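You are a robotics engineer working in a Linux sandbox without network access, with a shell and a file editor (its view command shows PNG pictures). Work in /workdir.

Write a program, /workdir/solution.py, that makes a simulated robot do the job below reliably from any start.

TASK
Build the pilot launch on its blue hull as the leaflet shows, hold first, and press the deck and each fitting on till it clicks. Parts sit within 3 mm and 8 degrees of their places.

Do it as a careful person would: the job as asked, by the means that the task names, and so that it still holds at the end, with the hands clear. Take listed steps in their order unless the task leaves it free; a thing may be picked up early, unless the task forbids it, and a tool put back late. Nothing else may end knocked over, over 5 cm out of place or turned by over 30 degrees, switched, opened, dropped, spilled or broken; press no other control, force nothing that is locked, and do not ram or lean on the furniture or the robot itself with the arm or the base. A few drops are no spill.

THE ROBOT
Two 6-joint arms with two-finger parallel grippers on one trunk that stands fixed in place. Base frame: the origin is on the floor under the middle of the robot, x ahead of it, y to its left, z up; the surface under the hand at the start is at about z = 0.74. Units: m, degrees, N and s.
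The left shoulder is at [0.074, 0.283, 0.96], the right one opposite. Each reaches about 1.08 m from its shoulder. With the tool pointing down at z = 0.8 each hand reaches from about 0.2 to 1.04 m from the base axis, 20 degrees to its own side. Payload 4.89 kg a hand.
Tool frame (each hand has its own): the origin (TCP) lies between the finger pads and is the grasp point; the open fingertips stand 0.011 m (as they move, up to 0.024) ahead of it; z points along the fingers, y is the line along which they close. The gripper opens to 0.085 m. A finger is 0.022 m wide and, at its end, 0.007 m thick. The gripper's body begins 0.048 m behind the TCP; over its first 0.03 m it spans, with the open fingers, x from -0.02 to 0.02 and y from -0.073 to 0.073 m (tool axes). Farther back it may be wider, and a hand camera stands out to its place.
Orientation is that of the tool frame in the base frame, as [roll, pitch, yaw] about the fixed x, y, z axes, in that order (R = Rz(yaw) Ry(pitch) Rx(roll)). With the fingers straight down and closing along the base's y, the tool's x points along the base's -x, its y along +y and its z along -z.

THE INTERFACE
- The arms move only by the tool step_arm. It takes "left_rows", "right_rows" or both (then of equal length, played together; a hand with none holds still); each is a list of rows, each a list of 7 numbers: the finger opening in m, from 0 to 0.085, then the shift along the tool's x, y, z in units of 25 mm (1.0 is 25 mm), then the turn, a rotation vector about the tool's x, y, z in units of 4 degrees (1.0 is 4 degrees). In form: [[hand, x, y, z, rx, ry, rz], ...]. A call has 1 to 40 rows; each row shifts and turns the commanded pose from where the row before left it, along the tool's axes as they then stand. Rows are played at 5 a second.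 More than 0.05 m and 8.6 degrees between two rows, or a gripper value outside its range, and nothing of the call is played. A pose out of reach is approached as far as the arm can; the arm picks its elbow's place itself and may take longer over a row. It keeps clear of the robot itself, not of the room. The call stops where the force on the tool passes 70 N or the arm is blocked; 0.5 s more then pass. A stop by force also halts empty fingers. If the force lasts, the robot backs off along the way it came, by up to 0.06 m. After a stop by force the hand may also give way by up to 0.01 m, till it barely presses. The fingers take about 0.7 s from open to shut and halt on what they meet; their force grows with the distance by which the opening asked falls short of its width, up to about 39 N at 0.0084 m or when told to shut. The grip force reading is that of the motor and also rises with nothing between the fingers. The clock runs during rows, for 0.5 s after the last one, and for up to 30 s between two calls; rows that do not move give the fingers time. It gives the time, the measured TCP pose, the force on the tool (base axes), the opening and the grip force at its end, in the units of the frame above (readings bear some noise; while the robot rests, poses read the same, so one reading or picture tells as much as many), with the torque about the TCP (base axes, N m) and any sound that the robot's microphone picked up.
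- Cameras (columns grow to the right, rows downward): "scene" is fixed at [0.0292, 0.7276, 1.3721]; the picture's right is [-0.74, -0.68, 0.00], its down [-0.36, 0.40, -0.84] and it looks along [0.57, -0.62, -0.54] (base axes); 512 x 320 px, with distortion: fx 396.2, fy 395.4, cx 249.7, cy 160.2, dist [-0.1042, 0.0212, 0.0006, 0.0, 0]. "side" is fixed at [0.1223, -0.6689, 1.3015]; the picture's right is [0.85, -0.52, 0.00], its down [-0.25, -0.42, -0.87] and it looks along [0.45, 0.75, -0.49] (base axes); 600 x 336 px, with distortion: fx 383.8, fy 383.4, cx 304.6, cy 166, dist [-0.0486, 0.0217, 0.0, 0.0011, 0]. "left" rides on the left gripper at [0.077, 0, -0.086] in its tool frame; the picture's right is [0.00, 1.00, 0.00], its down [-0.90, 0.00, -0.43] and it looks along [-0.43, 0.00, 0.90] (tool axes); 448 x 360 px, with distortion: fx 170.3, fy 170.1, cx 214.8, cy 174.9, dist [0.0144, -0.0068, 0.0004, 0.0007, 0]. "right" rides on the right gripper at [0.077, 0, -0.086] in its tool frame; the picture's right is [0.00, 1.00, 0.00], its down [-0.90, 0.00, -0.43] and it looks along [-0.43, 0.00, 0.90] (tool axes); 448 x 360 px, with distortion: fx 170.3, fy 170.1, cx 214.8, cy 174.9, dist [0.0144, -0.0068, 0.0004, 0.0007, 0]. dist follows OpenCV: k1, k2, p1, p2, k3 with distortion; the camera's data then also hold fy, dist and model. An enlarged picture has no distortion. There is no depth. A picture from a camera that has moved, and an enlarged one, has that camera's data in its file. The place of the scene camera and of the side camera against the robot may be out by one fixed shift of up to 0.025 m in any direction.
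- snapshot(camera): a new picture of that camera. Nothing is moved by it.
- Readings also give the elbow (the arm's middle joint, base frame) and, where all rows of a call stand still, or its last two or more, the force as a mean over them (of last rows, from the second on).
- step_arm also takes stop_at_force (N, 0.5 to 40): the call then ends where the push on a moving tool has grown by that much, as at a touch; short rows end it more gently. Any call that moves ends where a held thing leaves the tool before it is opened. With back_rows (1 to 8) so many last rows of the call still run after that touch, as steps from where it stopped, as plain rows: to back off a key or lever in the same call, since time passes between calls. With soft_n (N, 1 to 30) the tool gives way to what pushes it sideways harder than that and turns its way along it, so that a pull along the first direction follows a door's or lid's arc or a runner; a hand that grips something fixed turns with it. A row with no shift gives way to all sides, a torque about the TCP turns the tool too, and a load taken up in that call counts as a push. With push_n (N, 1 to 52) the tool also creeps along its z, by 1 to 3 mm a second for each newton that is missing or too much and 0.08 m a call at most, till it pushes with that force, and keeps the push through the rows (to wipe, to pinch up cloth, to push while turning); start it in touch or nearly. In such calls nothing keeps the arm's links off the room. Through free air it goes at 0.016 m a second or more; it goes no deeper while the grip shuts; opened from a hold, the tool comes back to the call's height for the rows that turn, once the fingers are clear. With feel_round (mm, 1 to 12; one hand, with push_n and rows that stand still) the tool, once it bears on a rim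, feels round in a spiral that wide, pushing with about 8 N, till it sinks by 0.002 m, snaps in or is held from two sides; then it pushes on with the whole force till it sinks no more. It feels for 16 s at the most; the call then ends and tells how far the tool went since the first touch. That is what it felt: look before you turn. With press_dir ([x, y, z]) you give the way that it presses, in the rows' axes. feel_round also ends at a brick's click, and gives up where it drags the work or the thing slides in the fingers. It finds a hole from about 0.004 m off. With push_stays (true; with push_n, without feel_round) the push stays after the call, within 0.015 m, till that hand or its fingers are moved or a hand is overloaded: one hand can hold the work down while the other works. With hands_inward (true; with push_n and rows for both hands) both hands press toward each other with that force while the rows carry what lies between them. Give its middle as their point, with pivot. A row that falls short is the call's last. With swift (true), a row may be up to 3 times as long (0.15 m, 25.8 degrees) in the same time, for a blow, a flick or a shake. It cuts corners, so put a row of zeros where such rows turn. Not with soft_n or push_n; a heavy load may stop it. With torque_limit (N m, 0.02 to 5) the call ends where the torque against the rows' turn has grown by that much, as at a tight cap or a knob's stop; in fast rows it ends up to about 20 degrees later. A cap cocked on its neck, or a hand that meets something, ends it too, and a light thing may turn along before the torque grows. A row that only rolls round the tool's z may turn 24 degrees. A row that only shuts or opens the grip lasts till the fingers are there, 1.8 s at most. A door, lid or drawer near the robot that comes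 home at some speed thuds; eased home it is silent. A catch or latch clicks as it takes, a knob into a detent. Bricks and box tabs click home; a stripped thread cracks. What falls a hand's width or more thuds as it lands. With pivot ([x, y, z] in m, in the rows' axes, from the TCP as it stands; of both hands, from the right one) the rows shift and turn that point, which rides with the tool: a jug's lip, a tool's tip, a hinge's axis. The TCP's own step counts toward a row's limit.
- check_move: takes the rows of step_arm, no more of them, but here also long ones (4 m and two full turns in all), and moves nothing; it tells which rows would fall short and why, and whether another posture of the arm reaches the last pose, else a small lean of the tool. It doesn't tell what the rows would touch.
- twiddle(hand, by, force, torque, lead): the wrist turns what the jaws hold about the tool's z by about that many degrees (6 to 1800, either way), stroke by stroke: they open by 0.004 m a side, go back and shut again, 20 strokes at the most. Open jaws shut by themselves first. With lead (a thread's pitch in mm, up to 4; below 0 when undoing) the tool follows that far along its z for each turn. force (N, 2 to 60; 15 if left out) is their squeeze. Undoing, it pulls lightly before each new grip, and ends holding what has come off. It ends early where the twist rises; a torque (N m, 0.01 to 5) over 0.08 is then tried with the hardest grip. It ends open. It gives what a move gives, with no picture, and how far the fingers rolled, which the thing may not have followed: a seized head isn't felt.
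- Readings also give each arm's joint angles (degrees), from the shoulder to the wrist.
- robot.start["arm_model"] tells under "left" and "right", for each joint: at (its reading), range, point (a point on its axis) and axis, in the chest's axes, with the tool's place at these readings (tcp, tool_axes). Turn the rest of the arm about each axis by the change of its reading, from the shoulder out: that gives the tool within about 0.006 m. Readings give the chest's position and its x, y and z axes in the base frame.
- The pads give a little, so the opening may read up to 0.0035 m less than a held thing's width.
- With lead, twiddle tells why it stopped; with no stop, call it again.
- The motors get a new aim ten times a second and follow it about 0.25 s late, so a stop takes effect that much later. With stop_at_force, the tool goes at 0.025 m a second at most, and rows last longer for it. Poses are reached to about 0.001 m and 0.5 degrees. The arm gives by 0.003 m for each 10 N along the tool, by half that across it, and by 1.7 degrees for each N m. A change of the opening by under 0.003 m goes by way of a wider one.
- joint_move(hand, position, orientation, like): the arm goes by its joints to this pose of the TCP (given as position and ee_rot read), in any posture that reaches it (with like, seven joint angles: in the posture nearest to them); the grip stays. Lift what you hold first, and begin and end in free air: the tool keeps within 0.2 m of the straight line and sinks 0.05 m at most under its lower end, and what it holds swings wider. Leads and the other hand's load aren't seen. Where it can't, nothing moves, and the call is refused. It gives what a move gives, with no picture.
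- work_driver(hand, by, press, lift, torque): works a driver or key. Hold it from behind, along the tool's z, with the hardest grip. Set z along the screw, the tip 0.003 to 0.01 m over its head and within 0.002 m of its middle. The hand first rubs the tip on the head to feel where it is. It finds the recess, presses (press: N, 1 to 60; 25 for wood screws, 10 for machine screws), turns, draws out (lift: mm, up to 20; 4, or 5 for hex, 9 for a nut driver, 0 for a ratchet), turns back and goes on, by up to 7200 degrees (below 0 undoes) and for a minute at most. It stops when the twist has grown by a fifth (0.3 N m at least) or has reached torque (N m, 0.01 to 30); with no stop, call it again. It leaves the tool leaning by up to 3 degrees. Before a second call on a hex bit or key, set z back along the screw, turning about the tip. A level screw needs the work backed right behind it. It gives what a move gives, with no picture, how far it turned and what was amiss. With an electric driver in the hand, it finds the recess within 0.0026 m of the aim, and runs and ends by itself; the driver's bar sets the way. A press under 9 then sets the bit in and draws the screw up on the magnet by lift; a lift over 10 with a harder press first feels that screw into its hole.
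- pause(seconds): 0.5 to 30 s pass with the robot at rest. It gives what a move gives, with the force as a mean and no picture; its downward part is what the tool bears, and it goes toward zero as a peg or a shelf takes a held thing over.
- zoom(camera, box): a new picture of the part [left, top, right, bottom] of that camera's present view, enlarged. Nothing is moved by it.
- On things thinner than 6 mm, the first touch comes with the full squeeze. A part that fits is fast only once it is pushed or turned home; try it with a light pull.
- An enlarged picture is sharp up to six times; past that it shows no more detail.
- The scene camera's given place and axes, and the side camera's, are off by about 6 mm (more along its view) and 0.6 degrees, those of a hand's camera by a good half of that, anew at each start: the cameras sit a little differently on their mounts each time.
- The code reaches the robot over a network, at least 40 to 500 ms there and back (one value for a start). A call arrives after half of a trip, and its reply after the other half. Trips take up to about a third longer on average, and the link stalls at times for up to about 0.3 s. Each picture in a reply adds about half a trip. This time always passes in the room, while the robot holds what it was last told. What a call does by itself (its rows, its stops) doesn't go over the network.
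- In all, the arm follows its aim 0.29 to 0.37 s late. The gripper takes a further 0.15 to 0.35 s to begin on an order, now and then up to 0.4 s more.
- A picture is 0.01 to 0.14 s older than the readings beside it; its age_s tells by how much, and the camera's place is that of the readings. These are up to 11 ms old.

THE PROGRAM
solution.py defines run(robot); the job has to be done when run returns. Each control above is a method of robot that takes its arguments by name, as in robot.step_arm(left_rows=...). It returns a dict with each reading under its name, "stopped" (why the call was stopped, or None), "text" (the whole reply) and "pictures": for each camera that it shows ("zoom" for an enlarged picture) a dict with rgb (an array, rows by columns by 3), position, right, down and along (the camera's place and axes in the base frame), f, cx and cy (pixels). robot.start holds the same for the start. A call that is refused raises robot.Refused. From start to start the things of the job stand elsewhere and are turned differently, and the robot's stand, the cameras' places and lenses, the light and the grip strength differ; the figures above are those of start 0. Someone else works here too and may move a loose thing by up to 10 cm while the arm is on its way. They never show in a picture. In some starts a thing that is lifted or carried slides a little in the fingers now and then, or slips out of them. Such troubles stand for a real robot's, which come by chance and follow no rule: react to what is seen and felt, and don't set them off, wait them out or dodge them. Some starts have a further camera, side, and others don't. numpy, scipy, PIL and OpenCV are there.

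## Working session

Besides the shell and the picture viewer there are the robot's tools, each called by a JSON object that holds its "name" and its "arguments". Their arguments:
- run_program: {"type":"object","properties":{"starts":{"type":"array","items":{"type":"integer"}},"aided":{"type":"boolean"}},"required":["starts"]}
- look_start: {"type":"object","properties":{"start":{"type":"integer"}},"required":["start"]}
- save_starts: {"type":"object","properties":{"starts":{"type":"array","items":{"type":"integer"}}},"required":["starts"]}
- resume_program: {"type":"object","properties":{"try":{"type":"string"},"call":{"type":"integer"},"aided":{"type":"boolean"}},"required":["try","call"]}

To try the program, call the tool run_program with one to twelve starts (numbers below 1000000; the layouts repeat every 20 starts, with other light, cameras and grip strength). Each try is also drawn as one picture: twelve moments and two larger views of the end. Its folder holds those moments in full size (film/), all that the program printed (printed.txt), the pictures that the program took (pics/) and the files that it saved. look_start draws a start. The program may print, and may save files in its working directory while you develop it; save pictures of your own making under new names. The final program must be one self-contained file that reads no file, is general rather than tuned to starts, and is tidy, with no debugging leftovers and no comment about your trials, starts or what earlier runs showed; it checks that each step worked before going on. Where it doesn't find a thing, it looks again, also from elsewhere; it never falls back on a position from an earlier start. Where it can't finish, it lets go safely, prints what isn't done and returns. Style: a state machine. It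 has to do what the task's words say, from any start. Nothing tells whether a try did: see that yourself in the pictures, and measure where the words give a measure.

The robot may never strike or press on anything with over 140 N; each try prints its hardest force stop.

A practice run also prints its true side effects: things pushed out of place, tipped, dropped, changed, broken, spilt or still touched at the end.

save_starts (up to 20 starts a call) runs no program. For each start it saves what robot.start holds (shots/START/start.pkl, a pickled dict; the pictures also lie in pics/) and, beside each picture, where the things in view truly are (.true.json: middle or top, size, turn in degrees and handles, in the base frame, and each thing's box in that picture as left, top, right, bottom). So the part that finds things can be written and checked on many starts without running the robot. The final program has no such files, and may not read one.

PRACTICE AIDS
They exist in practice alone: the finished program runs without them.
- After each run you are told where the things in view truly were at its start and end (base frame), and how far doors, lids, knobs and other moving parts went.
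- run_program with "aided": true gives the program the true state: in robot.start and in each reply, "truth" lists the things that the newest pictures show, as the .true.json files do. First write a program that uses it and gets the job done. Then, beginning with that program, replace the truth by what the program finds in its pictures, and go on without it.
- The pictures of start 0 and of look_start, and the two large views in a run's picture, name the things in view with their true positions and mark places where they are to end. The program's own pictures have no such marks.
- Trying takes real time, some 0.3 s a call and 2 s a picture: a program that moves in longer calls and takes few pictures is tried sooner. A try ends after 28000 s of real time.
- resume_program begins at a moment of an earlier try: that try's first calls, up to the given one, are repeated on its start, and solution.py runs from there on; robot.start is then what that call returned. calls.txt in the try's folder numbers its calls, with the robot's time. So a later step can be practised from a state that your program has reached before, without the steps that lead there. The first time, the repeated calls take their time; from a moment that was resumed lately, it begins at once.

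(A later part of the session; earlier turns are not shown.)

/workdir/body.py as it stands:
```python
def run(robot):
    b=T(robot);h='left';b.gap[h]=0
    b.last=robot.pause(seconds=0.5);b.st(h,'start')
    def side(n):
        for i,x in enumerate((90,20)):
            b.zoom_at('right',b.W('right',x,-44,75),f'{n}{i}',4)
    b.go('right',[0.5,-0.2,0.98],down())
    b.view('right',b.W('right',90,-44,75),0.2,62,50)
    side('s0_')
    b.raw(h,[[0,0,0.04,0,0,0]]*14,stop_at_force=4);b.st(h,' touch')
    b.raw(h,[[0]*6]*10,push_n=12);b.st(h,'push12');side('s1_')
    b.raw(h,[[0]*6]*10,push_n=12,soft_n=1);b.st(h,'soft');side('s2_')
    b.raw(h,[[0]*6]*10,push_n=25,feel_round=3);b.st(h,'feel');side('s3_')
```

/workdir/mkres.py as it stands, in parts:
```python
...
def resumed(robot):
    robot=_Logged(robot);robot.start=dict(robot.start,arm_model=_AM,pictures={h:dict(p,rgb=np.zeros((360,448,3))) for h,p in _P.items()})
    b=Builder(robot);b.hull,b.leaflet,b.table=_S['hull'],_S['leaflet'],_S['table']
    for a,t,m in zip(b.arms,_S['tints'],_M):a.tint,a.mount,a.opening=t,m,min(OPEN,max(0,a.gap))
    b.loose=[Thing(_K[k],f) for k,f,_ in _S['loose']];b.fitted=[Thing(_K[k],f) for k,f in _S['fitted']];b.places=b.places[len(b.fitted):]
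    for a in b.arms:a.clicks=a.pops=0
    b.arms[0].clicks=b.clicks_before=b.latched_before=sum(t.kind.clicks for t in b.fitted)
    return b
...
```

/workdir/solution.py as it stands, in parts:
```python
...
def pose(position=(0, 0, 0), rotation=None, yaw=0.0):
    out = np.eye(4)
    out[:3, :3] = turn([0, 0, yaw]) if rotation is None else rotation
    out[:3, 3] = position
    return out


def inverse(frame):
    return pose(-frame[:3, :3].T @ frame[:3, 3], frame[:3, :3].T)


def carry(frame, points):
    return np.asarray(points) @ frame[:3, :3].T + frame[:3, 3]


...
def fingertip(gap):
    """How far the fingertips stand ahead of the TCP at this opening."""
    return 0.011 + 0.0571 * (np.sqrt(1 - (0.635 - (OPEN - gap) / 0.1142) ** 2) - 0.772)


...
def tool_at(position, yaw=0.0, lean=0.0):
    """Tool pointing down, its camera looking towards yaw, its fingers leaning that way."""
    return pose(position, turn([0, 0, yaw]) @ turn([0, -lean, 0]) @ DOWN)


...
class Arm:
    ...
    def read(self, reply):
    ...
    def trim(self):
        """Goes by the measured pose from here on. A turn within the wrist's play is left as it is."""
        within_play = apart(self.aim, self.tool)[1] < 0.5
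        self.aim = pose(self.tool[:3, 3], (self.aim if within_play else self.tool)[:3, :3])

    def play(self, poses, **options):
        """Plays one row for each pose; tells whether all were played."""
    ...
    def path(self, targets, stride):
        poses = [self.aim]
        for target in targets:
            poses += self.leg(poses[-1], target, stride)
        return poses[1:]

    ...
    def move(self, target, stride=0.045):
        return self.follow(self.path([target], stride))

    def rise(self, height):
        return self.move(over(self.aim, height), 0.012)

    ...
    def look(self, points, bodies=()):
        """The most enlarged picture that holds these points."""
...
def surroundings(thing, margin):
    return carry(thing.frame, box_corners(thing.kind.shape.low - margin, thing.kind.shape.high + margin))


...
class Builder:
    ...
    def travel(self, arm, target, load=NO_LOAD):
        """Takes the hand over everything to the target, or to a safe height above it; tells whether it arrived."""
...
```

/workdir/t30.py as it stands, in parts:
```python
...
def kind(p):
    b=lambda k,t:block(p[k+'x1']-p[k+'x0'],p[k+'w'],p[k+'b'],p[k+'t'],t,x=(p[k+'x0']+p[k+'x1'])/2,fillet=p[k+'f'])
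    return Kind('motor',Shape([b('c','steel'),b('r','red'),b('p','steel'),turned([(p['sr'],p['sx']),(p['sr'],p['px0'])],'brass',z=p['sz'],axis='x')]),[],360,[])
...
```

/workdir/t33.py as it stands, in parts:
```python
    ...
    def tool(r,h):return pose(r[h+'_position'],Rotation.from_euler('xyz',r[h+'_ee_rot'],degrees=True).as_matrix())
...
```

```bash
cd /workdir && ls runs/026_start33 runs/021_start33 | head -60; cat runs/026_start33/events.txt | cut -c1-220; grep -n -B12 -A25 'pop' runs/021_start33/events.txt | cut -c1-220 | head -120
```

```text
runs/021_start33:
cal.pkl
calls.txt
end.png
events.txt
film
film.png
fits.pkl
log.pkl
pics
printed.txt
solution.py
states.pkl

runs/026_start33:
calls.txt
events.txt
film
film.png
fits.pkl
log.pkl
pics
printed.txt
solution.py
states.pkl
     #1 r 5 {} [761.2 -92.2 1023.0] F [-0.3 -0.0 0.2] gap 0.0
     #2 r 18 {} [667.0 -108.4 973.4] F [-0.3 -0.1 0.2] gap 62.7
     #3 r 8 {} [668.0 -105.5 872.8] F [-0.1 0.1 -0.2] gap 62.7
     #5 r 16 {'stop_at_force': 4} [724.8 -108.7 864.8] F [-0.8 -0.2 -0.1] gap 62.7 the right forearm leant on something, up to 21 N
     #6 r 2 {} [726.8 -107.1 865.8] F [0.2 0.3 -0.4] gap 62.7 the right forearm leant on something, up to 51 N hardest press of base, trunk or arm so far: 49 N
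     #8 r 2 {} [726.7 -106.2 866.9] F [0.0 -0.9 0.7] gap 56.0 the right forearm leant on something, up to 61 N heard: pop, pop hardest press of base, trunk or arm so far: 60 N
     #9 r 3 {} [726.9 -106.4 866.5] F [-0.6 -1.5 0.3] gap 56.0 the right forearm leant on something, up to 57 N hardest press of base, trunk or arm so far: 60 N
     #10 r 3 {} [726.9 -106.3 866.9] F [-0.1 -0.9 0.0] gap 56.0 the right forearm leant on something, up to 61 N hardest press of base, trunk or arm so far: 61 N
     #11 r 3 {} [726.8 -106.3 866.9] F [0.2 -0.9 0.1] gap 56.0 the right forearm leant on something, up to 80 N hardest press of base, trunk or arm so far: 80 N
     #12 r 3 {} [726.8 -106.3 866.9] F [0.0 -0.8 0.1] gap 56.0 the right forearm leant on something, up to 80 N hardest press of base, trunk or arm so far: 80 N
     #13 r 3 {} [727.8 -106.5 867.8] F [-0.6 -1.8 0.1] gap 56.0 the right forearm leant on something, up to 81 N heard: snap hardest press of base, trunk or arm so far: 81 N stops so far: 1 stopped in row 2 (right hand):
     #14 r 3 {} [727.8 -106.4 868.0] F [-0.9 -1.7 -0.2] gap 56.0 the right forearm leant on something, up to 42 N hardest press of base, trunk or arm so far: 81 N stops so far: 1
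     #15 r 3 {} [727.8 -106.4 868.3] F [-0.9 -1.5 -0.1] gap 56.0 the right forearm leant on something, up to 53 N hardest press of base, trunk or arm so far: 81 N stops so far: 1
     #16 r 3 {} [727.8 -106.3 868.8] F [-1.1 -1.8 0.1] gap 56.0 the right forearm leant on something, up to 62 N hardest press of base, trunk or arm so far: 81 N stops so far: 1
     #17 r 3 {} [727.6 -106.3 869.5] F [0.0 -1.1 -0.8] gap 56.0 the right forearm leant on something, up to 77 N hardest press of base, trunk or arm so far: 81 N stops so far: 1
     #18 r 3 {} [727.6 -106.3 869.6] F [0.3 -1.2 -0.5] gap 56.0 the right forearm leant on something, up to 78 N hardest press of base, trunk or arm so far: 81 N stops so far: 1
     #19 r 3 {} [727.8 -106.4 870.0] F [-0.9 -1.1 -0.6] gap 56.0 the right forearm leant on something, up to 82 N hardest press of base, trunk or arm so far: 81 N stops so far: 2 stopped in row 2 (right hand): the arm wa
     #20 r 3 {} [727.8 -106.3 870.5] F [-0.2 -0.4 -0.6] gap 56.0 the right forearm leant on something, up to 42 N hardest press of base, trunk or arm so far: 81 N stops so far: 2
     #21 r 3 {} [727.8 -106.5 871.0] F [-0.1 -0.4 -0.6] gap 56.0 the right forearm leant on something, up to 70 N hardest press of base, trunk or arm so far: 81 N stops so far: 2
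     #22 r 3 {} [727.5 -106.7 871.4] F [-0.2 -0.1 -0.4] gap 56.0 the right forearm leant on something, up to 76 N hardest press of base, trunk or arm so far: 81 N stops so far: 2
     #23 r 3 {} [728.0 -106.5 872.0] F [-1.4 -0.1 -0.8] gap 56.0 the right forearm leant on something, up to 81 N hardest press of base, trunk or arm so far: 81 N stops so far: 3 stopped in row 2 (right hand): the arm wa
     #24 r 3 {} [728.1 -106.4 872.0] F [-1.3 -0.5 -0.5] gap 56.0 the right forearm leant on something, up to 41 N hardest press of base, trunk or arm so far: 81 N stops so far: 3
     #25 r 3 {} [728.2 -106.4 872.1] F [-0.9 -0.7 -0.4] gap 56.0 the right forearm leant on something, up to 42 N hardest press of base, trunk or arm so far: 81 N stops so far: 3
     #26 r 2 {} [728.5 -106.0 873.0] F [-0.3 -0.2 -0.3] gap 61.9 the right forearm leant on something, up to 52 N hardest press of base, trunk or arm so far: 81 N stops so far: 3
     #27 r 9 {} [667.5 -107.0 869.7] F [-0.2 -0.1 0.0] gap 61.9 the right forearm leant on something, up to 51 N hardest press of base, trunk or arm so far: 81 N stops so far: 3
     #28 r 12 {} [668.0 -107.1 988.6] F [-0.1 0.1 0.2] gap 61.9 hardest press of base, trunk or arm so far: 81 N stops so far: 3
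748-1145s #583 release 
749-     #584 r 2 {} [760.3 -93.4 915.7] F [0.3 0.1 0.0] gap 21.4
750-     #585 r 9 {} [759.6 -93.7 993.9] F [-0.2 -0.1 0.4] gap 21.4
751-1149s #585 press_on 
752-     PRESS mast [759.9 -92.8 963.9]
753-     #586 r 7 {} [759.4 -91.8 981.7] F [-0.1 -0.2 0.1] gap 0.0
754-     #587 r 5 {'stop_at_force': 4} [760.5 -92.2 974.8] F [-0.2 -0.6 -0.5] gap 0.0
755-     #588 r 4 {'stop_at_force': 2.5} [759.2 -92.4 972.6] F [0.1 0.6 -0.9] gap 0.0
756-     #589 r 2 {'stop_at_force': 2.5} [759.4 -94.1 972.8] F [1.1 -0.3 -0.3] gap 0.0
757-     #590 r 3 {'stop_at_force': 2.5} [760.6 -92.3 973.2] F [0.4 0.3 1.1] gap 0.0
758-     #591 r 40 {'stop_at_force': 1.2} [760.8 -91.3 965.5] F [-0.2 -0.7 0.0] gap 0.0
759-     #592 r 19 {'stop_at_force': 1.2} [761.3 -92.8 965.5] F [0.7 1.1 0.7] gap 0.0 stopped in row 4 (right hand): the force on the tool changed by as much as was asked; the 
760:     #593 r 29 {'stop_at_force': 1.8} [760.0 -92.2 964.3] F [0.1 0.5 -0.3] gap 0.0 heard: snap, pop stopped in row 12 (right hand): the force on the tool changed by as much as was asked; the
761-     #594 r 5 {} [759.9 -92.6 993.6] F [-0.2 0.2 0.2] gap 0.0
762-1172s #594 book 
763-1172s #594 check_catches 
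764-1172s #594 press_again 
765-     PRESS roof [759.9 -106.8 906.4]
766-     #595 r 7 {} [760.0 -106.3 982.1] F [-0.2 -0.2 -0.4] gap 32.1
767-     #596 r 12 {'stop_at_force': 4} [761.3 -106.4 928.1] F [0.2 0.5 -0.1] gap 32.1
768-     #597 r 8 {'stop_at_force': 4} [758.5 -106.7 918.8] F [-0.3 -0.1 0.2] gap 32.1
769-     #598 r 5 {'stop_at_force': 2.5} [760.7 -107.3 914.4] F [-0.5 0.3 0.8] gap 32.1
770-     #599 r 3 {'stop_at_force': 2.5} [760.7 -107.3 914.4] F [-0.6 0.0 -0.1] gap 32.1
771-     #600 r 3 {'stop_at_force': 2.5} [759.7 -105.4 916.0] F [-0.2 0.3 0.2] gap 32.1
772-     #601 r 40 {'stop_at_force': 1.2} [759.9 -105.4 908.3] F [-0.2 -0.7 -0.2] gap 32.1
773-     #602 r 20 {'stop_at_force': 1.2} [759.4 -106.4 906.6] F [-0.3 0.9 1.6] gap 32.1 stopped in row 12 (right hand): the force on the tool changed by as much as was asked; the
774-     #603 r 22 {'stop_at_force': 1.8} [759.4 -106.4 906.6] F [1.0 -1.0 0.8] gap 32.1 stopped in row 6 (right hand): the force on the tool changed by as much as was asked; the 
775-     #604 r 22 {'stop_at_force': 2.5} [759.7 -106.0 906.7] F [-0.1 -0.4 1.4] gap 32.1 stopped in row 3 (right hand): the force on the tool changed by as much as was asked; the 
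776-     #605 r 23 {'stop_at_force': 3.5} [759.5 -106.5 906.8] F [0.7 -0.7 1.2] gap 32.1 stopped in row 13 (right hand): the force on the tool changed by as much as was asked; the
777-     #606 r 5 {} [758.0 -106.9 936.5] F [-0.2 0.2 0.1] gap 32.1
778-1206s #606 check_catches 
779-1206s #606 press_again 
780-     PRESS wheelhouse NOWAY
781-1206s #606 check_catches 
782-1206s #606 press_again 
783-     PRESS cabin [759.9 -58.8 869.6]
784-     #607 r 10 {} [762.9 -58.2 929.2] F [0.2 0.3 -0.1] gap 30.0
785-     #608 r 9 {'stop_at_force': 4} [757.8 -58.5 890.8] F [0.0 0.2 -1.2] gap 30.0
--
807-     #627 r 21 {'stop_at_force': 3.5} [759.9 10.5 840.3] F [-0.7 -0.6 1.3] gap 53.9 stopped in row 12 (right hand): the force on the tool changed by as much as was asked; the
808-     #628 r 5 {} [761.0 10.6 870.0] F [-0.1 -0.1 0.3] gap 53.9
809-1270s #628 check_catches 
810-1270s #628 press_again 
811-     PRESS mast [759.9 -92.8 963.9]
812-     #629 r 13 {} [757.7 -93.1 964.3] F [0.1 0.2 -0.1] gap 0.0
813-     #630 r 10 {'stop_at_force': 2.5} [761.2 -92.9 973.2] F [0.3 0.4 1.2] gap 0.0
814-     #631 r 3 {'stop_at_force': 2.5} [760.4 -92.4 973.1] F [-0.3 -0.2 -0.3] gap 0.0
815-     #632 r 2 {'stop_at_force': 2.5} [759.6 -93.3 973.0] F [0.9 0.7 0.2] gap 0.0
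816-     #633 r 40 {'stop_at_force': 1.2} [759.9 -92.8 965.2] F [-0.3 -0.4 -0.3] gap 0.0
817-     #634 r 18 {'stop_at_force': 1.2} [760.6 -91.9 964.1] F [1.0 0.3 0.4] gap 0.0 stopped in row 9 (right hand): the force on the tool changed by as much as was asked; the 
818-     #635 r 23 {'stop_at_force': 1.8} [759.1 -92.0 964.2] F [0.5 -0.7 0.6] gap 0.0 stopped in row 4 (right hand): the force on the tool changed by as much as was asked; the 
819:     #636 r 23 {'stop_at_force': 2.5} [759.7 -92.6 964.1] F [-0.7 -0.6 1.0] gap 0.0 heard: pop stopped in row 8 (right hand): the force on the tool changed by as much as was asked; the 
820-     #637 r 22 {'stop_at_force': 3.5} [759.2 -92.1 964.2] F [0.5 -0.3 1.2] gap 0.0 heard: snap stopped in row 6 (right hand): the force on the tool changed by as much as was asked; the 
821-     #638 r 5 {} [759.8 -92.6 994.9] F [-0.1 0.1 0.2] gap 0.0
822-1298s #638 check_catches 
823-1298s #638 press_again 
824-     PRESS roof [759.9 -106.8 906.4]
825-     #639 r 12 {} [759.8 -108.3 981.2] F [-0.4 0.1 -0.2] gap 31.9
826-     #640 r 12 {'stop_at_force': 4} [759.7 -106.5 927.7] F [-0.4 -0.6 0.3] gap 31.9
827-     #641 r 8 {'stop_at_force': 4} [759.9 -105.4 918.1] F [-0.4 0.1 -1.0] gap 31.9
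828-     #642 r 5 {'stop_at_force': 2.5} [759.3 -107.4 916.4] F [-0.5 0.7 -1.1] gap 31.9
829-     #643 r 3 {'stop_at_force': 2.5} [759.7 -106.4 914.3] F [0.2 0.5 -0.2] gap 31.9
830-     #644 r 40 {'stop_at_force': 1.2} [760.9 -105.7 906.8] F [-0.5 -0.2 1.0] gap 31.9
831-     #645 r 13 {'stop_at_force': 1.2} [760.2 -106.0 906.7] F [-0.4 0.0 0.6] gap 31.9 stopped in row 7 (right hand): the force on the tool changed by as much as was asked; the 
832-     #646 r 23 {'stop_at_force': 1.8} [760.2 -106.1 906.6] F [1.0 0.5 1.0] gap 31.9 stopped in row 8 (right hand): the force on the tool changed by as much as was asked; the 
833-     #647 r 23 {'stop_at_force': 2.5} [760.4 -105.8 906.6] F [0.3 0.1 1.1] gap 31.9 stopped in row 7 (right hand): the force on the tool changed by as much as was asked; the 
834-     #648 r 23 {'stop_at_force': 3.5} [760.4 -105.7 906.6] F [-0.1 -0.1 1.6] gap 31.9 stopped in row 9 (right hand): the force on the tool changed by as much as was asked; the 
835-     #649 r 5 {} [759.7 -106.7 935.4] F [0.1 -0.0 0.2] gap 31.9
836-1330s #649 check_catches 
837-1330s #649 press_again 
838-     PRESS wheelhouse NOWAY
839-1330s #649 check_catches 
840-1330s #649 press_again 
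841-     PRESS cabin [759.9 -58.8 869.6]
842-     #650 r 10 {} [762.8 -58.2 930.5] F [0.0 0.0 -0.5] gap 30.0
843-     #651 r 9 {'stop_at_force': 4} [757.3 -58.8 890.2] F [0.2 -0.4 -0.6] gap 30.0
844-     #652 r 8 {'stop_at_force': 4} [760.7 -59.7 882.0] F [-0.5 -0.3 -0.2] gap 30.0
```

View /workdir/runs/026_start33/film.png

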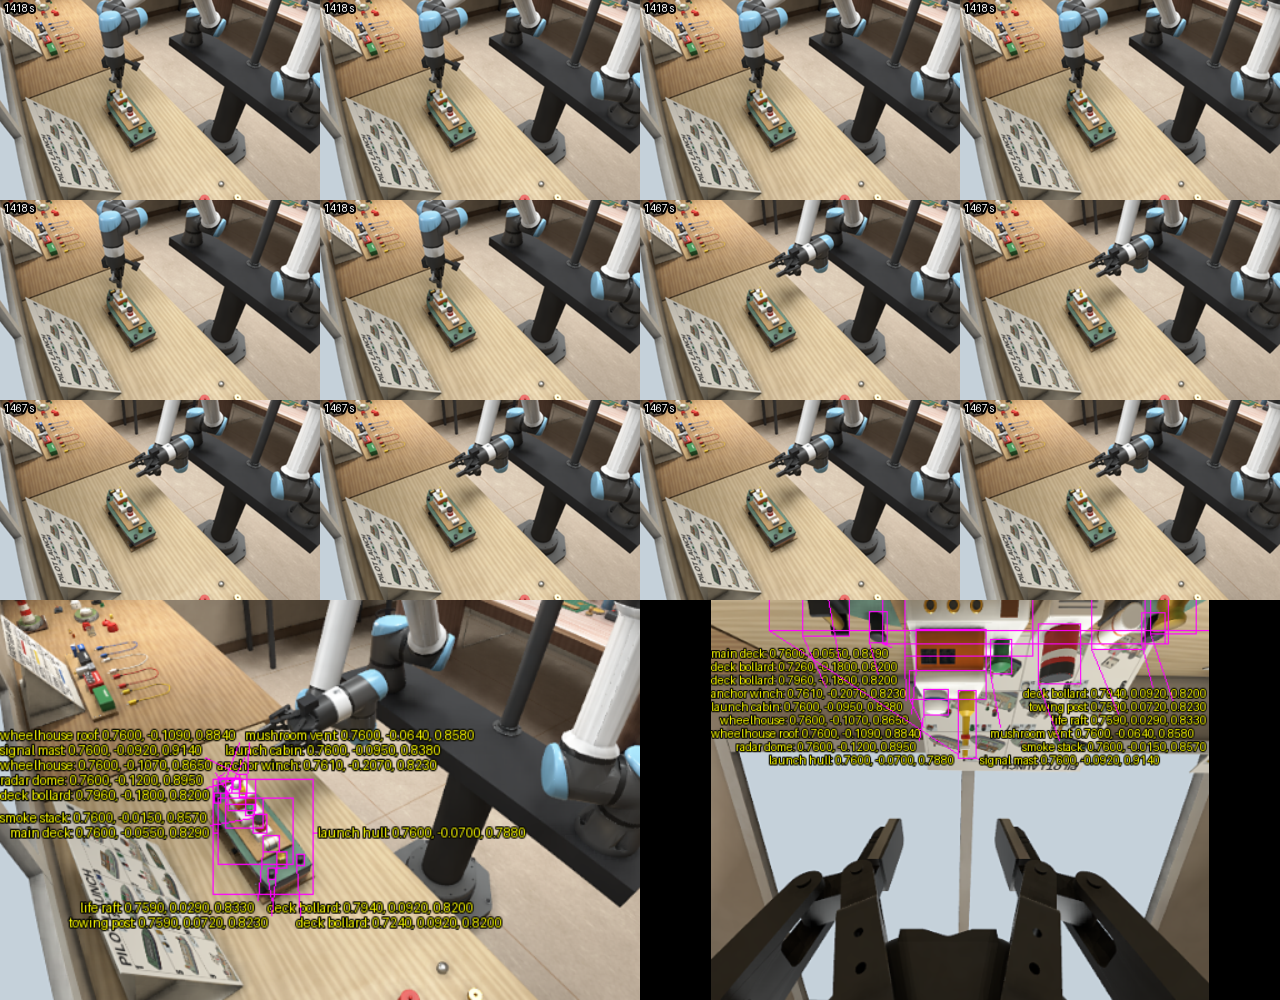

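```bash
cd /workdir && for r in 022 023 024 025; do echo == $r; cat runs/${r}_start33/printed.txt | cut -c1-200 | head -40; done; cut -c1-200 runs/025_start33/events.txt | head -70
```

```text
== 022
mast grip: snaps 0 pops 0 gap 14.9 [ 0.2  -0.27  0.2 ]
   pull: snaps 0 pops 0 ['0.6', '-0.1', '-0.4', '-0.3', '-0.3', '-0.5']
radar dome grip: snaps 0 pops 0 gap 0.0 [-0.06 -0.11  0.18]
   pull: snaps 0 pops 0 ['-0.1', '-0.2', '-0.2', '-0.2', '-0.1', '0.2']
roof grip: snaps 0 pops 0 gap 0.0 [-0.04 -0.13  0.08]
   pull: snaps 0 pops 0 ['0.1', '0.1', '0.0', '-0.2', '0.0', '-0.1']
wheelhouse grip: snaps 0 pops 1 gap 0.0 [ 0.71 -0.33  2.64]
   pull: snaps 0 pops 0 ['2.6', '-0.1', '-0.0', '0.4', '-0.3', '0.3']
vent grip: snaps 0 pops 1 gap 0.0 [-3.39 -1.21 10.27]
   pull: snaps 1 pops 0 ['14.1', '12.6', '12.2', '10.9', '8.5', '8.4']
cabin grip: snaps 1 pops 1 gap 54.0 [-0.36 -0.25  1.62]
   pull: snaps 0 pops 0 ['0.2', '-1.1', '-2.0', '-1.3', '-1.4', '-1.6']
smoke stack grip: snaps 0 pops 0 gap 0.0 [0.45 0.11 0.1 ]
   pull: snaps 0 pops 0 ['0.2', '0.1', '-0.2', '0.2', '0.2', '-0.1']
life raft grip: snaps 0 pops 0 gap 0.2 [ 0.15  0.11 -0.1 ]
   pull: snaps 0 pops 0 ['0.0', '-0.0', '-0.2', '0.1', '-0.3', '-0.3']
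deck grip: snaps 0 pops 0 gap 0.0 [-0.06  0.14 -0.02]
   pull: snaps 0 pops 0 ['0.1', '-0.1', '-0.3', '-0.2', '0.2', '0.1']
== 023
2 [-0.8  0.4  1.8] [ 0.2 -0.5  0.1] 0 0
3 [-0.3  0.1  2.8] [ 0.2 -0.5  0.1] 0 0
4 [-0.7 -0.   2.7] [ 0.2 -0.6  0.1] 0 0
5 [ 1.3 -1.1  5.1] [-0.  -0.5  0. ] 0 0
6 [-0.   0.2  4.4] [ 0.2 -0.5  0. ] 0 0
8 [-1.2 -0.2  8. ] [ 0.3 -0.5 -0.1] 0 0
10 [-1.7 -0.6 10. ] [ 0.3 -0.4 -0.2] 0 0
13 [-0.7 -0.2 11.9] [-0.  -0.4 -0.2] 0 1
16 [-0.8  0.4 15.5] [-0.  -0.7 -0.6] 0 2
20 [-0.9 -0.4 19.8] [-0.2 -0.7 -1. ] 1 3
1 3
== 024
at [1.2 1.  0.4] gap 58.3 0 0 [ 51.9  -1.9 156.1]
gripped [ 1.5 -0.6  0.3] gap 49.8 0 1 [ 51.8  -1.7 156.8]
lifted [-0.3  0.1  0.5] gap 49.8 0 1 [ 51.7  -0.8 167.1]
lowered [ 0.1 -0.4 -0.2] gap 49.8 0 1 [ 52.7  -0.5 160.2]
released [-0.2 -0.1  0. ] gap 58.0 0 1 [ 50.6  -1.3 190.2]
True
pressed [ 0.1  0.2 -0. ] gap 31.8 1 1 [ 50.8  -0.  197.3]
slack [np.float64(-0.2279628575995175), np.float64(0.19518395729491766)] [np.float64(131.75891693183542), np.float64(98.11119040162953)]
90 [np.float64(0.1450875064904663), np.float64(0.22642887684513735)] [np.float64(0.39018299112864696), np.float64(0.020771136476605254)]
-90 [np.float64(-0.2758358590814213), np.float64(-0.19198071243867187)] [inf, inf]
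== 025
at [ 0.2  0.3 -0.4] gap 58.2 0 0 [ 50.4   0.5 155.3]
gripped [0. 0. 0.] gap 49.9 0 0 [ 50.4   0.4 155.8]
lifted [ 0.1  0.2 -1. ] gap 49.9 0 0 [ 51.4   0.9 167.8]
lowered [-0.2  0.2  1.4] gap 49.9 0 0 [ 51.5  -0.5 160.6]
released [-0.   0.1  0.2] gap 58.1 0 0 [ 50.6  -1.5 190.5]
True
pressed [-0.2 -0.  -0. ] gap 32.1 0 0 [5.15e+01 1.00e-01 1.97e+02]
True
pressed [-0.   0.1  0.1] gap 32.1 0 0 [ 51.6  -0.7 197.7]
True
pressed [-0.  -0.1  0.3] gap 32.1 0 0 [ 50.8   0.7 195.7]
     #1 r 5 {} [761.2 -92.2 1023.0] F [-0.3 -0.0 0.2] gap 0.0
     #2 r 23 {} [758.8 -108.0 920.6] F [-0.2 -0.1 0.1] gap 59.1
     #3 r 2 {'stop_at_force': 4} [760.6 -106.9 918.6] F [-0.6 0.6 0.0] gap 59.1
     #4 r 9 {'stop_at_force': 4} [759.1 -107.3 909.2] F [0.5 0.3 -0.2] gap 58.2
     #5 r 6 {'stop_at_force': 2.5} [760.0 -106.4 905.3] F [0.2 0.6 -0.6] gap 58.2
     #6 r 11 {'stop_at_force': 3} [760.4 -105.2 895.5] F [0.2 0.3 -0.4] gap 58.2
     #7 r 2 {} [760.3 -105.2 896.0] F [0.0 0.0 0.0] gap 49.9
     #8 r 7 {} [760.8 -106.2 908.0] F [0.1 0.2 -1.0] gap 49.9
     #10 r 5 {} [760.9 -106.1 908.1] F [-0.0 -0.2 -0.7] gap 49.9
     #11 r 18 {'stop_at_force': 1.5} [759.4 -106.3 900.8] F [-0.2 0.2 1.4] gap 49.9 stopped in row 17 (right hand): the force on the tool changed by as much as was asked; the
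     #12 r 2 {} [758.7 -107.0 900.9] F [0.3 0.3 0.1] gap 58.1
     #13 r 5 {} [758.4 -105.4 930.7] F [-0.0 0.1 0.2] gap 58.1
     PRESS roof [759.9 -106.8 906.4]
     #14 r 7 {} [760.8 -107.1 919.6] F [0.1 -0.1 -0.1] gap 32.1
     #15 r 6 {'stop_at_force': 2.5} [758.6 -107.2 916.2] F [0.1 0.0 -0.5] gap 32.1
     #16 r 3 {'stop_at_force': 2.5} [761.3 -106.6 915.2] F [0.4 -0.1 -0.7] gap 32.1
     #17 r 3 {'stop_at_force': 2.5} [759.4 -106.6 916.2] F [0.0 -1.1 -0.4] gap 32.1
     #18 r 40 {'stop_at_force': 1.2} [759.2 -107.6 908.2] F [0.4 -0.8 1.2] gap 32.1
     #19 r 21 {'stop_at_force': 1.2} [759.2 -107.6 907.7] F [0.6 -0.4 0.9] gap 32.1 stopped in row 4 (right hand): the force on the tool changed by as much as was asked; the 
     #20 r 27 {'stop_at_force': 1.8} [759.1 -107.5 906.6] F [-0.3 0.5 0.3] gap 32.1 stopped in row 9 (right hand): the force on the tool changed by as much as was asked; the 
     #21 r 23 {'stop_at_force': 2.5} [758.7 -108.0 906.6] F [0.1 -0.1 1.2] gap 32.1 stopped in row 7 (right hand): the force on the tool changed by as much as was asked; the 
     #22 r 23 {'stop_at_force': 3.5} [759.3 -107.2 906.6] F [1.0 -0.3 1.1] gap 32.1 stopped in row 7 (right hand): the force on the tool changed by as much as was asked; the 
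     #23 r 23 {'stop_at_force': 5} [759.3 -107.2 906.5] F [0.0 0.0 1.1] gap 32.1 stopped in row 10 (right hand): the force on the tool changed by as much as was asked; the
     #24 r 5 {} [760.0 -106.3 937.2] F [-0.2 -0.0 -0.0] gap 32.1
     PRESS roof [759.9 -106.8 906.4]
     #25 r 9 {} [759.9 -108.5 981.3] F [0.3 0.1 0.2] gap 32.1
     #26 r 12 {'stop_at_force': 4} [758.9 -103.9 929.4] F [0.3 0.0 0.1] gap 32.1
     #27 r 9 {'stop_at_force': 4} [759.9 -108.7 917.8] F [-0.1 -0.5 0.0] gap 32.1
     #28 r 5 {'stop_at_force': 2.5} [759.3 -105.8 915.4] F [-0.5 0.4 -0.3] gap 32.1
     #29 r 3 {'stop_at_force': 2.5} [760.6 -108.1 914.3] F [0.0 -0.3 0.6] gap 32.1
     #30 r 3 {'stop_at_force': 2.5} [759.3 -105.8 915.5] F [-0.2 -0.4 0.7] gap 32.1
     #31 r 40 {'stop_at_force': 1.2} [760.2 -106.8 907.8] F [-0.2 -1.1 -0.4] gap 32.1
     #32 r 18 {'stop_at_force': 1.2} [760.2 -105.3 906.6] F [-0.6 -0.2 -0.2] gap 32.1 stopped in row 12 (right hand): the force on the tool changed by as much as was asked; the
     #33 r 23 {'stop_at_force': 1.8} [760.0 -107.7 906.6] F [0.2 -1.0 0.6] gap 32.1 stopped in row 6 (right hand): the force on the tool changed by as much as was asked; the 
     #34 r 23 {'stop_at_force': 2.5} [760.6 -106.9 906.6] F [0.0 -0.2 -0.5] gap 32.1 stopped in row 3 (right hand): the force on the tool changed by as much as was asked; the 
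     #35 r 23 {'stop_at_force': 3.5} [760.9 -107.1 906.6] F [-0.3 0.8 0.7] gap 32.1 stopped in row 12 (right hand): the force on the tool changed by as much as was asked; the
     #36 r 23 {'stop_at_force': 5} [759.8 -106.5 906.3] F [-0.1 -0.1 1.4] gap 32.1 stopped in row 11 (right hand): the force on the tool changed by as much as was asked; the
     #37 r 5 {} [759.2 -106.4 937.9] F [-0.0 0.1 0.1] gap 32.1
     PRESS roof [759.9 -106.8 906.4]
     #38 r 9 {} [759.4 -106.5 979.3] F [-0.0 -0.0 -0.2] gap 32.1
     #39 r 12 {'stop_at_force': 4} [761.0 -106.2 929.9] F [-0.7 0.6 0.5] gap 32.1
     #40 r 9 {'stop_at_force': 4} [760.5 -107.3 920.0] F [0.4 -0.9 0.0] gap 32.1
     #41 r 6 {'stop_at_force': 2.5} [759.0 -107.4 914.4] F [-0.7 0.4 0.4] gap 32.1
     #42 r 3 {'stop_at_force': 2.5} [760.4 -107.1 916.2] F [-0.1 -0.7 -0.2] gap 32.1
     #43 r 2 {'stop_at_force': 2.5} [759.8 -106.6 915.1] F [0.1 -0.1 -0.1] gap 32.1
     #44 r 40 {'stop_at_force': 1.2} [760.4 -107.0 906.8] F [-0.3 0.8 0.2] gap 32.1 stopped in row 40 (right hand): the force on the tool changed by as much as was asked; the
     #45 r 23 {'stop_at_force': 1.8} [760.1 -107.9 906.7] F [-0.4 -0.2 0.3] gap 32.1 stopped in row 5 (right hand): the force on the tool changed by as much as was asked; the 
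     #46 r 23 {'stop_at_force': 2.5} [760.2 -106.2 906.7] F [-0.1 0.3 0.7] gap 32.1 stopped in row 5 (right hand): the force on the tool changed by as much as was asked; the 
     #47 r 23 {'stop_at_force': 3.5} [759.9 -106.6 906.7] F [-0.3 0.3 0.5] gap 32.1 stopped in row 13 (right hand): the force on the tool changed by as much as was asked; the
     #48 r 23 {'stop_at_force': 5} [760.0 -106.6 906.6] F [-0.1 -0.5 0.6] gap 32.1 stopped in row 13 (right hand): the force on the tool changed by as much as was asked; the
     #49 r 5 {} [760.6 -105.6 935.9] F [-0.0 -0.1 0.3] gap 32.1
```

```bash
cd /workdir && cat > dev/exp.py <<'EOF'
def run(robot):
    b=resumed(robot);arm=b.arms[1]
    T={x.kind.name:x for x in b.fitted};t=T['wheelhouse']
    def say(s):print(s,arm.force.round(1),'gap %.1f'%(arm.gap*1e3),arm.clicks,arm.pops,(carry(inverse(b.hull),arm.tool[:3,3])*1e3).round(1))
    arm.rise(0.03)
    lean=45
    corner=t.frame@tool_at((0,-0.023,0.015),90,lean)
    pick=corner@pose((0.011,0,-fingertip(0)))
    print('tips',carry(inverse(b.hull),carry(pick,[(0.011,0,fingertip(0)),(-0.011,0,fingertip(0))]))*1e3)
    pre=pick@pose((0,0,-0.03))
    arm.opening=0
    print(b.travel(arm,pre));say('over')
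    print(arm.move(pre,0.02));say('pre')
    near=pick@pose((0,0,-0.009))
    print(arm.play(arm.path([near],0.002)+[near],stop_at_force=3));say('near')
    arm.look(surroundings(t,0.02))
    for force in (1.2,1.8,2.5,3.5,5):
        arm.trim()
        ok=arm.play(arm.path([pick@pose((0,0,0.005))],0.0004),stop_at_force=force);say('push %.1f %s'%(force,ok))
        if arm.clicks:break
    arm.look(surroundings(t,0.02))
    arm.trim();arm.move(pre,0.01);arm.rise(0.12);say('away')
EOF
python3 mkres.py 021_start33 683 dev/exp.py && python3 -c "import ast;ast.parse(open('solution.py').read())"
```

```text
(no output)
```

{"name": "resume_program", "arguments": {"try": "021_start33", "call": 683}}

```text
start 33: the program ran to its end; ended at 1443 s after 10 calls; force stops 0; side effects: none; picture: runs/027_start33/film.png
truly, at the start (base frame, m): steering servo middle [0.532, 0.25, 0.753], turned 153.0 degrees; launch motor middle [0.709, 0.335, 0.75], turned 12.0 degrees; launch battery middle [0.655, 0.196, 0.75], turned 80.0 degrees; trim weight middle [0.891, 0.137, 0.748], turned -139.0 degrees; main deck middle [0.603, 0.008, 0.758], turned -76.0 degrees; deck bollard middle [0.652, 0.256, 0.75], turned 58.0 degrees; deck bollard middle [0.802, 0.178, 0.75], turned 80.0 degrees; deck bollard middle [0.71, 0.273, 0.75], turned 81.0 degrees; deck bollard middle [0.873, 0.013, 0.75], turned -93.0 degrees; towing post middle [0.628, -0.448, 0.753], turned 120.0 degrees; anchor winch middle [0.993, -0.388, 0.753], turned -122.0 degrees; launch cabin middle [0.704, -0.318, 0.756], turned 146.0 degrees; life raft middle [0.749, -0.432, 0.753], turned -128.0 degrees; mushroom vent middle [0.599, -0.305, 0.75], turned 51.0 degrees; smoke stack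 middle [0.979, -0.248, 0.757], turned -116.0 degrees; wheelhouse middle [0.851, -0.339, 0.756], turned -71.0 degrees
truly, at the end (base frame, m): main deck middle [0.76, -0.055, 0.829], turned -90.0 degrees; deck bollard middle [0.794, 0.092, 0.82], turned -17.0 degrees; deck bollard middle [0.725, -0.18, 0.82], turned 6.0 degrees; deck bollard middle [0.724, 0.092, 0.82], turned 6.0 degrees; deck bollard middle [0.795, -0.18, 0.82], turned 177.0 degrees; towing post middle [0.759, 0.072, 0.823], turned -165.0 degrees; anchor winch middle [0.76, -0.207, 0.823], turned -89.0 degrees; launch cabin middle [0.76, -0.095, 0.837], turned -90.0 degrees; life raft middle [0.759, 0.029, 0.833], turned -90.0 degrees; mushroom vent middle [0.76, -0.064, 0.857], turned 130.0 degrees; smoke stack middle [0.76, -0.015, 0.857], turned -112.0 degrees; wheelhouse middle [0.76, -0.107, 0.863], turned -90.0 degrees; wheelhouse roof middle [0.76, -0.109, 0.882], turned -90.0 degrees; radar dome middle [0.76, -0.12, 0.892], turned 94.0 degrees; signal mast middle [0.76, -0.092, 0.912], turned 166.0 degrees; launch hull middle [0.76, -0.07, 0.788], turned -90.0 degrees
tips [[ 52.         -38.55634919 105.44365081]
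 [ 52.         -23.         121.        ]]
True
over [-0.2 -0.1  0.1] gap 0.0 0 0 [ 53.6 -70.4 152.4]
True
pre [ 0. -0.  0.] gap 0.0 0 0 [ 52.6 -68.2 151.4]
True
near [ 0.2 -0.6  0.3] gap 0.0 0 0 [ 52.3 -54.  136. ]
push 1.2 False [ 0.   0.2 -0.5] gap 0.0 0 0 [ 50.5 -47.4 131.8]
push 1.8 False [-1.3 -0.7 -1.2] gap 0.0 1 0 [ 51.1 -47.4 128.7]
away [-0.2 -0.4 -0.1] gap 0.0 1 0 [ 51.7 -68.7 271.2]
```

```bash
cd /workdir && cut -c1-200 runs/027_start33/events.txt; cat src/i_find.py
```

```text
     #1 r 5 {} [761.2 -92.2 1023.0] F [-0.3 -0.0 0.2] gap 0.0
     #2 r 14 {} [689.5 -108.4 892.6] F [-0.2 -0.1 0.1] gap 0.0
     #3 r 3 {} [691.7 -107.4 891.6] F [0.1 -0.0 0.1] gap 0.0
     #4 r 12 {'stop_at_force': 3} [705.9 -107.1 876.2] F [0.2 -0.6 0.3] gap 0.0
     #6 r 35 {'stop_at_force': 1.2} [712.5 -105.3 872.0] F [0.0 0.2 -0.5] gap 0.0 stopped in row 19 (right hand): the force on the tool changed by as much as was asked; the
     #7 r 17 {'stop_at_force': 1.8} [712.5 -105.9 868.9] F [-1.3 -0.7 -1.2] gap 0.0 heard: snap stopped in row 9 (right hand): the force on the tool changed by as much as was asked; the 
     #9 r 6 {} [692.8 -107.9 892.7] F [-0.3 -0.2 0.1] gap 0.0
     #10 r 13 {} [691.2 -106.5 1011.4] F [-0.2 -0.4 -0.1] gap 0.0


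# ---------------------------------------------------------------- finding parts by their colours

@dataclass(eq=False)
class Thing:
    """A part where it was last seen, how much it looked like its kind, and tool poses that failed to take it."""
    kind: Kind
    frame: np.ndarray
    likeness: float = 1.0
    failed_picks: list = field(default_factory=list)

    @property
    def body(self):
        return self.kind.shape, self.frame

    @property
    def middle(self):
        return carry(self.frame, self.kind.shape.middle)

    @property
    def core(self):
        """The middle of its main body."""
        return carry(self.frame, self.kind.shape.solids[0].corners.mean(0))

    @property
    def bottom(self):
        return carry(self.frame, self.kind.shape.corners)[:, 2].min()

    @property
    def height(self):
        return np.ptp(self.kind.shape.corners @ self.frame[2, :3])

    @property
    def upright(self):
        return self.frame[2, 2] > 0.99

    @property
    def on_end(self):
        """Whether it stands upright or upside down."""
        return abs(self.frame[2, 2]) > 0.99

    @property
    def has_yaw(self):
        return bool(self.kind.period) or not self.on_end

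    def reversed(self):
        """The same thing with its ends changed over."""
        return Thing(self.kind, turned_about(self.frame, self.core if self.upright else self.middle, 180 * UP))

    def overlaps(self, other):
        """Whether both rest at one level, the middle of either within the other."""
        offset = (other.middle - self.middle) * (1, 1, 0)
        return abs(self.bottom - other.bottom) < 0.008 and any(
            (np.abs(offset @ thing.frame[:3, :3]) < (thing.kind.shape.high - thing.kind.shape.low) / 2 + 4 * MM).all()
            for thing in (self, other))

    def carries(self, other):
        """Whether the other stands on this thing or on something that this thing carries."""
        shape, foot = self.kind.shape, carry(inverse(self.frame), other.frame[:3, 3])
        return foot[2] > MM and ((shape.low < foot) & (foot < shape.high))[:2].all()

    def sits_on(self, seat):
        """Whether it stands square on this seat, pressed home or not."""
        offset, period = inverse(seat) @ self.frame, self.kind.period
        square = self.upright and (not period or abs(wrap(yaw_of(offset), period)) < 8)
        return square and np.hypot(*offset[:2, 3]) < 0.0035 and -0.003 < offset[2, 3] < 0.009


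def lengthwise(shape):
    return np.eye(3)[np.argmax(shape.high - shape.low)]


def rests(kind):
    """The ways of lying that make a part look different, upright first. A plain block may lean on a rim."""
    sides = [(0, 90, 0), (90, 0, 0), (0, -90, 0), (-90, 0, 0)][:max(1, kind.period // 90)]
    others = np.outer((30, 60), lengthwise(kind.shape)) if kind.plain else [(180, 0, 0)]
    return [turn(vector) for vector in [(0, 0, 0), *sides, *others]]


def at_middle(kind, rotation, place, likeness):
    return Thing(kind, pose(place - rotation @ kind.shape.middle, rotation), float(likeness))


def rest_height(shape, rest):
    return -((shape.corners - shape.middle) @ rest[2]).min()


def rest_yaws(kind, rest, step):
    """The yaws at which a part that rests in this way looks different."""
    return np.arange(0, (kind.period or 1) if abs(rest[2, 2]) > 0.9 else 360, step)


def breadth(shape, rotation):
    return np.sqrt(np.prod(np.ptp(shape.corners @ rotation[:2].T, axis=0)))


@lru_cache(maxsize=8000)
def template(shape, direction):
    """Points of the shape and of a ring round it as seen from this direction; tones and weights of the former."""
    direction = unit(np.array(direction, float))
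    index = shape.face(shape.middle + 0.3 * direction)
    tones = np.array([TONE_NUMBER[solid.tone] for solid in shape.solids], np.uint8)[shape.skin_owner]
    chosen, weights = [], []
    for tone in np.unique(tones[index]):
        members = index[tones[index] == tone]
        sample = members[np.linspace(0, len(members) - 1, min(len(members), 45)).astype(int)]
        facing = shape.skin_normal[sample] @ direction
        chosen.append(sample)
        weights.append(facing * (len(members) * facing.mean()) ** 0.75 / facing.sum())
    chosen, weights = np.concatenate(chosen), np.concatenate(weights)
    axes = np.linalg.svd(direction[None])[2][1:]
    flat = (shape.corners - shape.middle) @ axes.T
    border = flat[ConvexHull(flat).vertices]
    border = np.vstack([border, border[:1]])
    run = np.concatenate([[0], np.cumsum(np.linalg.norm(np.diff(border, axis=0), axis=1))])
    ring = np.column_stack([np.interp(np.linspace(0, run[-1], 36, endpoint=False), run, b) for b in border.T])
    ring += 3.5 * MM * unit(np.roll(ring, -1, 0) - np.roll(ring, 1, 0)) @ np.array([[0, -1.0], [1.0, 0]])
    points = np.vstack([shape.skin[chosen] - shape.middle, ring @ axes]).astype(np.float32)
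    return points, tones[chosen], (weights / weights.sum()).astype(np.float32)


def likeness(pictures, shape, rotation, places):
    """How much the pictures look like the shape, so turned, with its middle at each of these places."""
    seen, toned, known, ring_seen, ring_known = np.mean([one.tally(shape, rotation, places) for one in pictures], 0)
    least_seen = 0.75 if len(pictures) == 1 else 0.5
    return (toned - 0.85 * known) / np.maximum(seen, least_seen) * (ring_known + 2) / (ring_seen + 4)


def share_in_tone(pictures, thing):
    """How much of the thing has its right tone in the pictures, whatever else is known to be there."""
    seen, toned, *_ = np.mean([one.tally(thing.kind.shape, thing.frame[:3, :3], thing.middle[None])
                               for one in pictures], 0)
    return toned[0] / max(seen[0], 0.6)


def outdoes(pictures, rival, thing):
    """Whether the pictures clearly have the rival's tones rather than the thing's, where the two would differ."""
    gains = []
    for colours in pictures:
        theirs, ours = colours.tones_with(rival), colours.tones_with(thing)
        differ = cv2.erode(np.uint8(theirs != ours), np.ones((3, 3))) > 0
        numbers = colours.numbers[differ]
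        gains.extend(TONE_TABLE[theirs[differ], numbers] / 255 - TONE_TABLE[ours[differ], numbers] / 255)
    return np.sum(gains) > 0.1 * (len(gains) + 100)


class Colours:
    """The colours of one view, and how far the table and the known bodies account for each of them."""

    def __init__(self, view, tint):
        self.view = view
        self.numbers = palette_numbers(view.rgb, tint)
        self.depths, self.tones = view.paint(view.bodies)
        self.depths[[0, -1]] = self.depths[:, [0, -1]] = 0
        self.known = np.max([TONE_TABLE[tone][self.numbers] * cv2.dilate(np.uint8(self.tones == tone), np.ones((7, 7)))
                             for tone in np.unique(self.tones)], 0) / np.float32(255)

    def tones_with(self, thing):
        depths, tones = self.view.paint([thing.body])
        return np.where(depths < self.depths + 3 * MM, tones, self.tones)

    def tally(self, shape, rotation, places):
        """For each place: the shape's share that is seen, in tone, and known too; its ring's points seen, and known."""
        view, axes = self.view, self.view.frame[:3, :3]
        direction = unit(view.eye - places.mean(0)) @ rotation
        points, tones, weights = template(shape, tuple(np.round(direction * 9).astype(int).tolist()))
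        local = np.float32((places - view.eye) @ axes)[:, None] + points @ np.float32(rotation.T @ axes)
        scale = np.float32(view.f) / np.maximum(local[..., 2], np.float32(0.01))
        columns = (local[..., 0] * scale + np.float32(view.centre[0] + 0.5)).astype(int).clip(0, view.size[0] - 1)
        rows = (local[..., 1] * scale + np.float32(view.centre[1] + 0.5)).astype(int).clip(0, view.size[1] - 1)
        body, ring = np.s_[:, :len(tones)], np.s_[:, len(tones):]
        seen = local[..., 2] < self.depths[rows, columns] + 3 * MM
        known = self.known[rows, columns] * seen
        toned = TONE_TABLE[tones, self.numbers[rows[body], columns[body]]] * seen[body] / np.float32(255)
        return (seen[body] @ weights, toned @ weights, toned * known[body] @ weights,
                seen[ring].sum(1), known[ring].sum(1))

    def blots(self, shape, rest, most):
        """Pixels round which there is an unexplained blot with the shape's size and share of tones."""
        view = self.view
        per_metre = view.f / ((view.on_level(view.size / 2, TABLE + 0.012) - view.eye) @ view.frame[:3, 2])
        width = 0.3 * breadth(shape, rest) * per_metre
        step = max(1, int(width / 2.5))
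        numbers, strange = self.numbers[::step, ::step], (1 - self.known[::step, ::step]) / np.float32(255)
        _, tones, weights = template(shape, tuple(np.round(rest[2] * 9).astype(int).tolist()))
        shares = np.bincount(tones, weights)
        maps = {tone: TONE_TABLE[tone][numbers] * strange for tone in np.flatnonzero(shares)}
        near = [cv2.GaussianBlur(image, (0, 0), width / step) for image in maps.values()]
        blot = sum(shares[tone] * np.tanh(image / shares[tone]) for tone, image in zip(maps, near))
        blot -= 0.6 * cv2.GaussianBlur(np.max(list(maps.values()), 0), (0, 0), 2.5 * width / step)
        rows, columns = np.nonzero((blot == ndimage.maximum_filter(blot, 5)) & (blot > 0.14))
        return np.column_stack([columns, rows])[np.argsort(-blot[rows, columns])[:most]] * step

    def best_pose(self, kind, rest, place):
        """The pose near this place of the middle, resting as given, that looks most like the picture."""
        shape = kind.shape
        yaws = rest_yaws(kind, rest, 10 if shape.radius > 0.06 else 15)
        step, swing = max(breadth(shape, rest) / 8, shape.radius / 8, 2.5 * MM), 6
        for half in (3, 2, 1, 1):
            places = place + step * lattice(half, half, 0)
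            scores = np.array([likeness([self], shape, turn([0, 0, yaw]) @ rest, places) for yaw in yaws])
            i, j = np.unravel_index(scores.argmax(), scores.shape)
            yaw, place, step = yaws[i], places[j], step / 2
            if scores[i, j] < 0.2:
                break
            yaws, swing = yaw + np.array([0, -swing, swing])[:len(yaws)], swing / 2
        return at_middle(kind, turn([0, 0, yaw]) @ rest, place, scores[i, j])

    def candidates(self, kind, rest, relief):
        """What might be a part of this kind that rests in this way on anything in the relief."""
        return [self.best_pose(kind, rest, place) for pixel in self.blots(kind.shape, rest, 3 + len(kind.seats))
                for place in relief.landings(self.view, pixel, rest_height(kind.shape, rest))]


def sort_out(candidates, wanted, hull, least):
    """The likeliest things that don't overlap, no more of a kind than is wanted. Those far off the hull come last."""
    def odds(thing):
        outside = max(0, np.abs(thing.middle - hull[:3, 3]).max() - 0.46)
        return thing.likeness * thing.kind.shape.radius ** 0.1 / (1 + 12 * outside)

    wanted, chosen = list(wanted), []
    for thing in sorted(candidates, key=odds, reverse=True):
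        if thing.likeness > least and thing.kind in wanted and not any(map(thing.overlaps, chosen)):
            wanted.remove(thing.kind)
            chosen.append(thing)
    return chosen


def polish(pictures, thing, swings):
    """The pose near the thing's, at any height and turned by these swings in turn, that looks most like all views."""
    shape, rotation, place = thing.kind.shape, thing.frame[:3, :3], thing.middle
    step = max(shape.radius / 8, 3 * MM)
    for swing in swings:
        places = place + step * lattice(2, 2, 2)
        rotations = [rotation] + [turn(swing * axis) @ rotation for axis in (*np.eye(3), *-np.eye(3)) if swing]
        scores = np.array([likeness(pictures, shape, one, places) for one in rotations])
        i, j = np.unravel_index(scores.argmax(), scores.shape)
        rotation, place, step = rotations[i], places[j], 0.6 * step
    return at_middle(thing.kind, rotation, place, scores[i, j])
```

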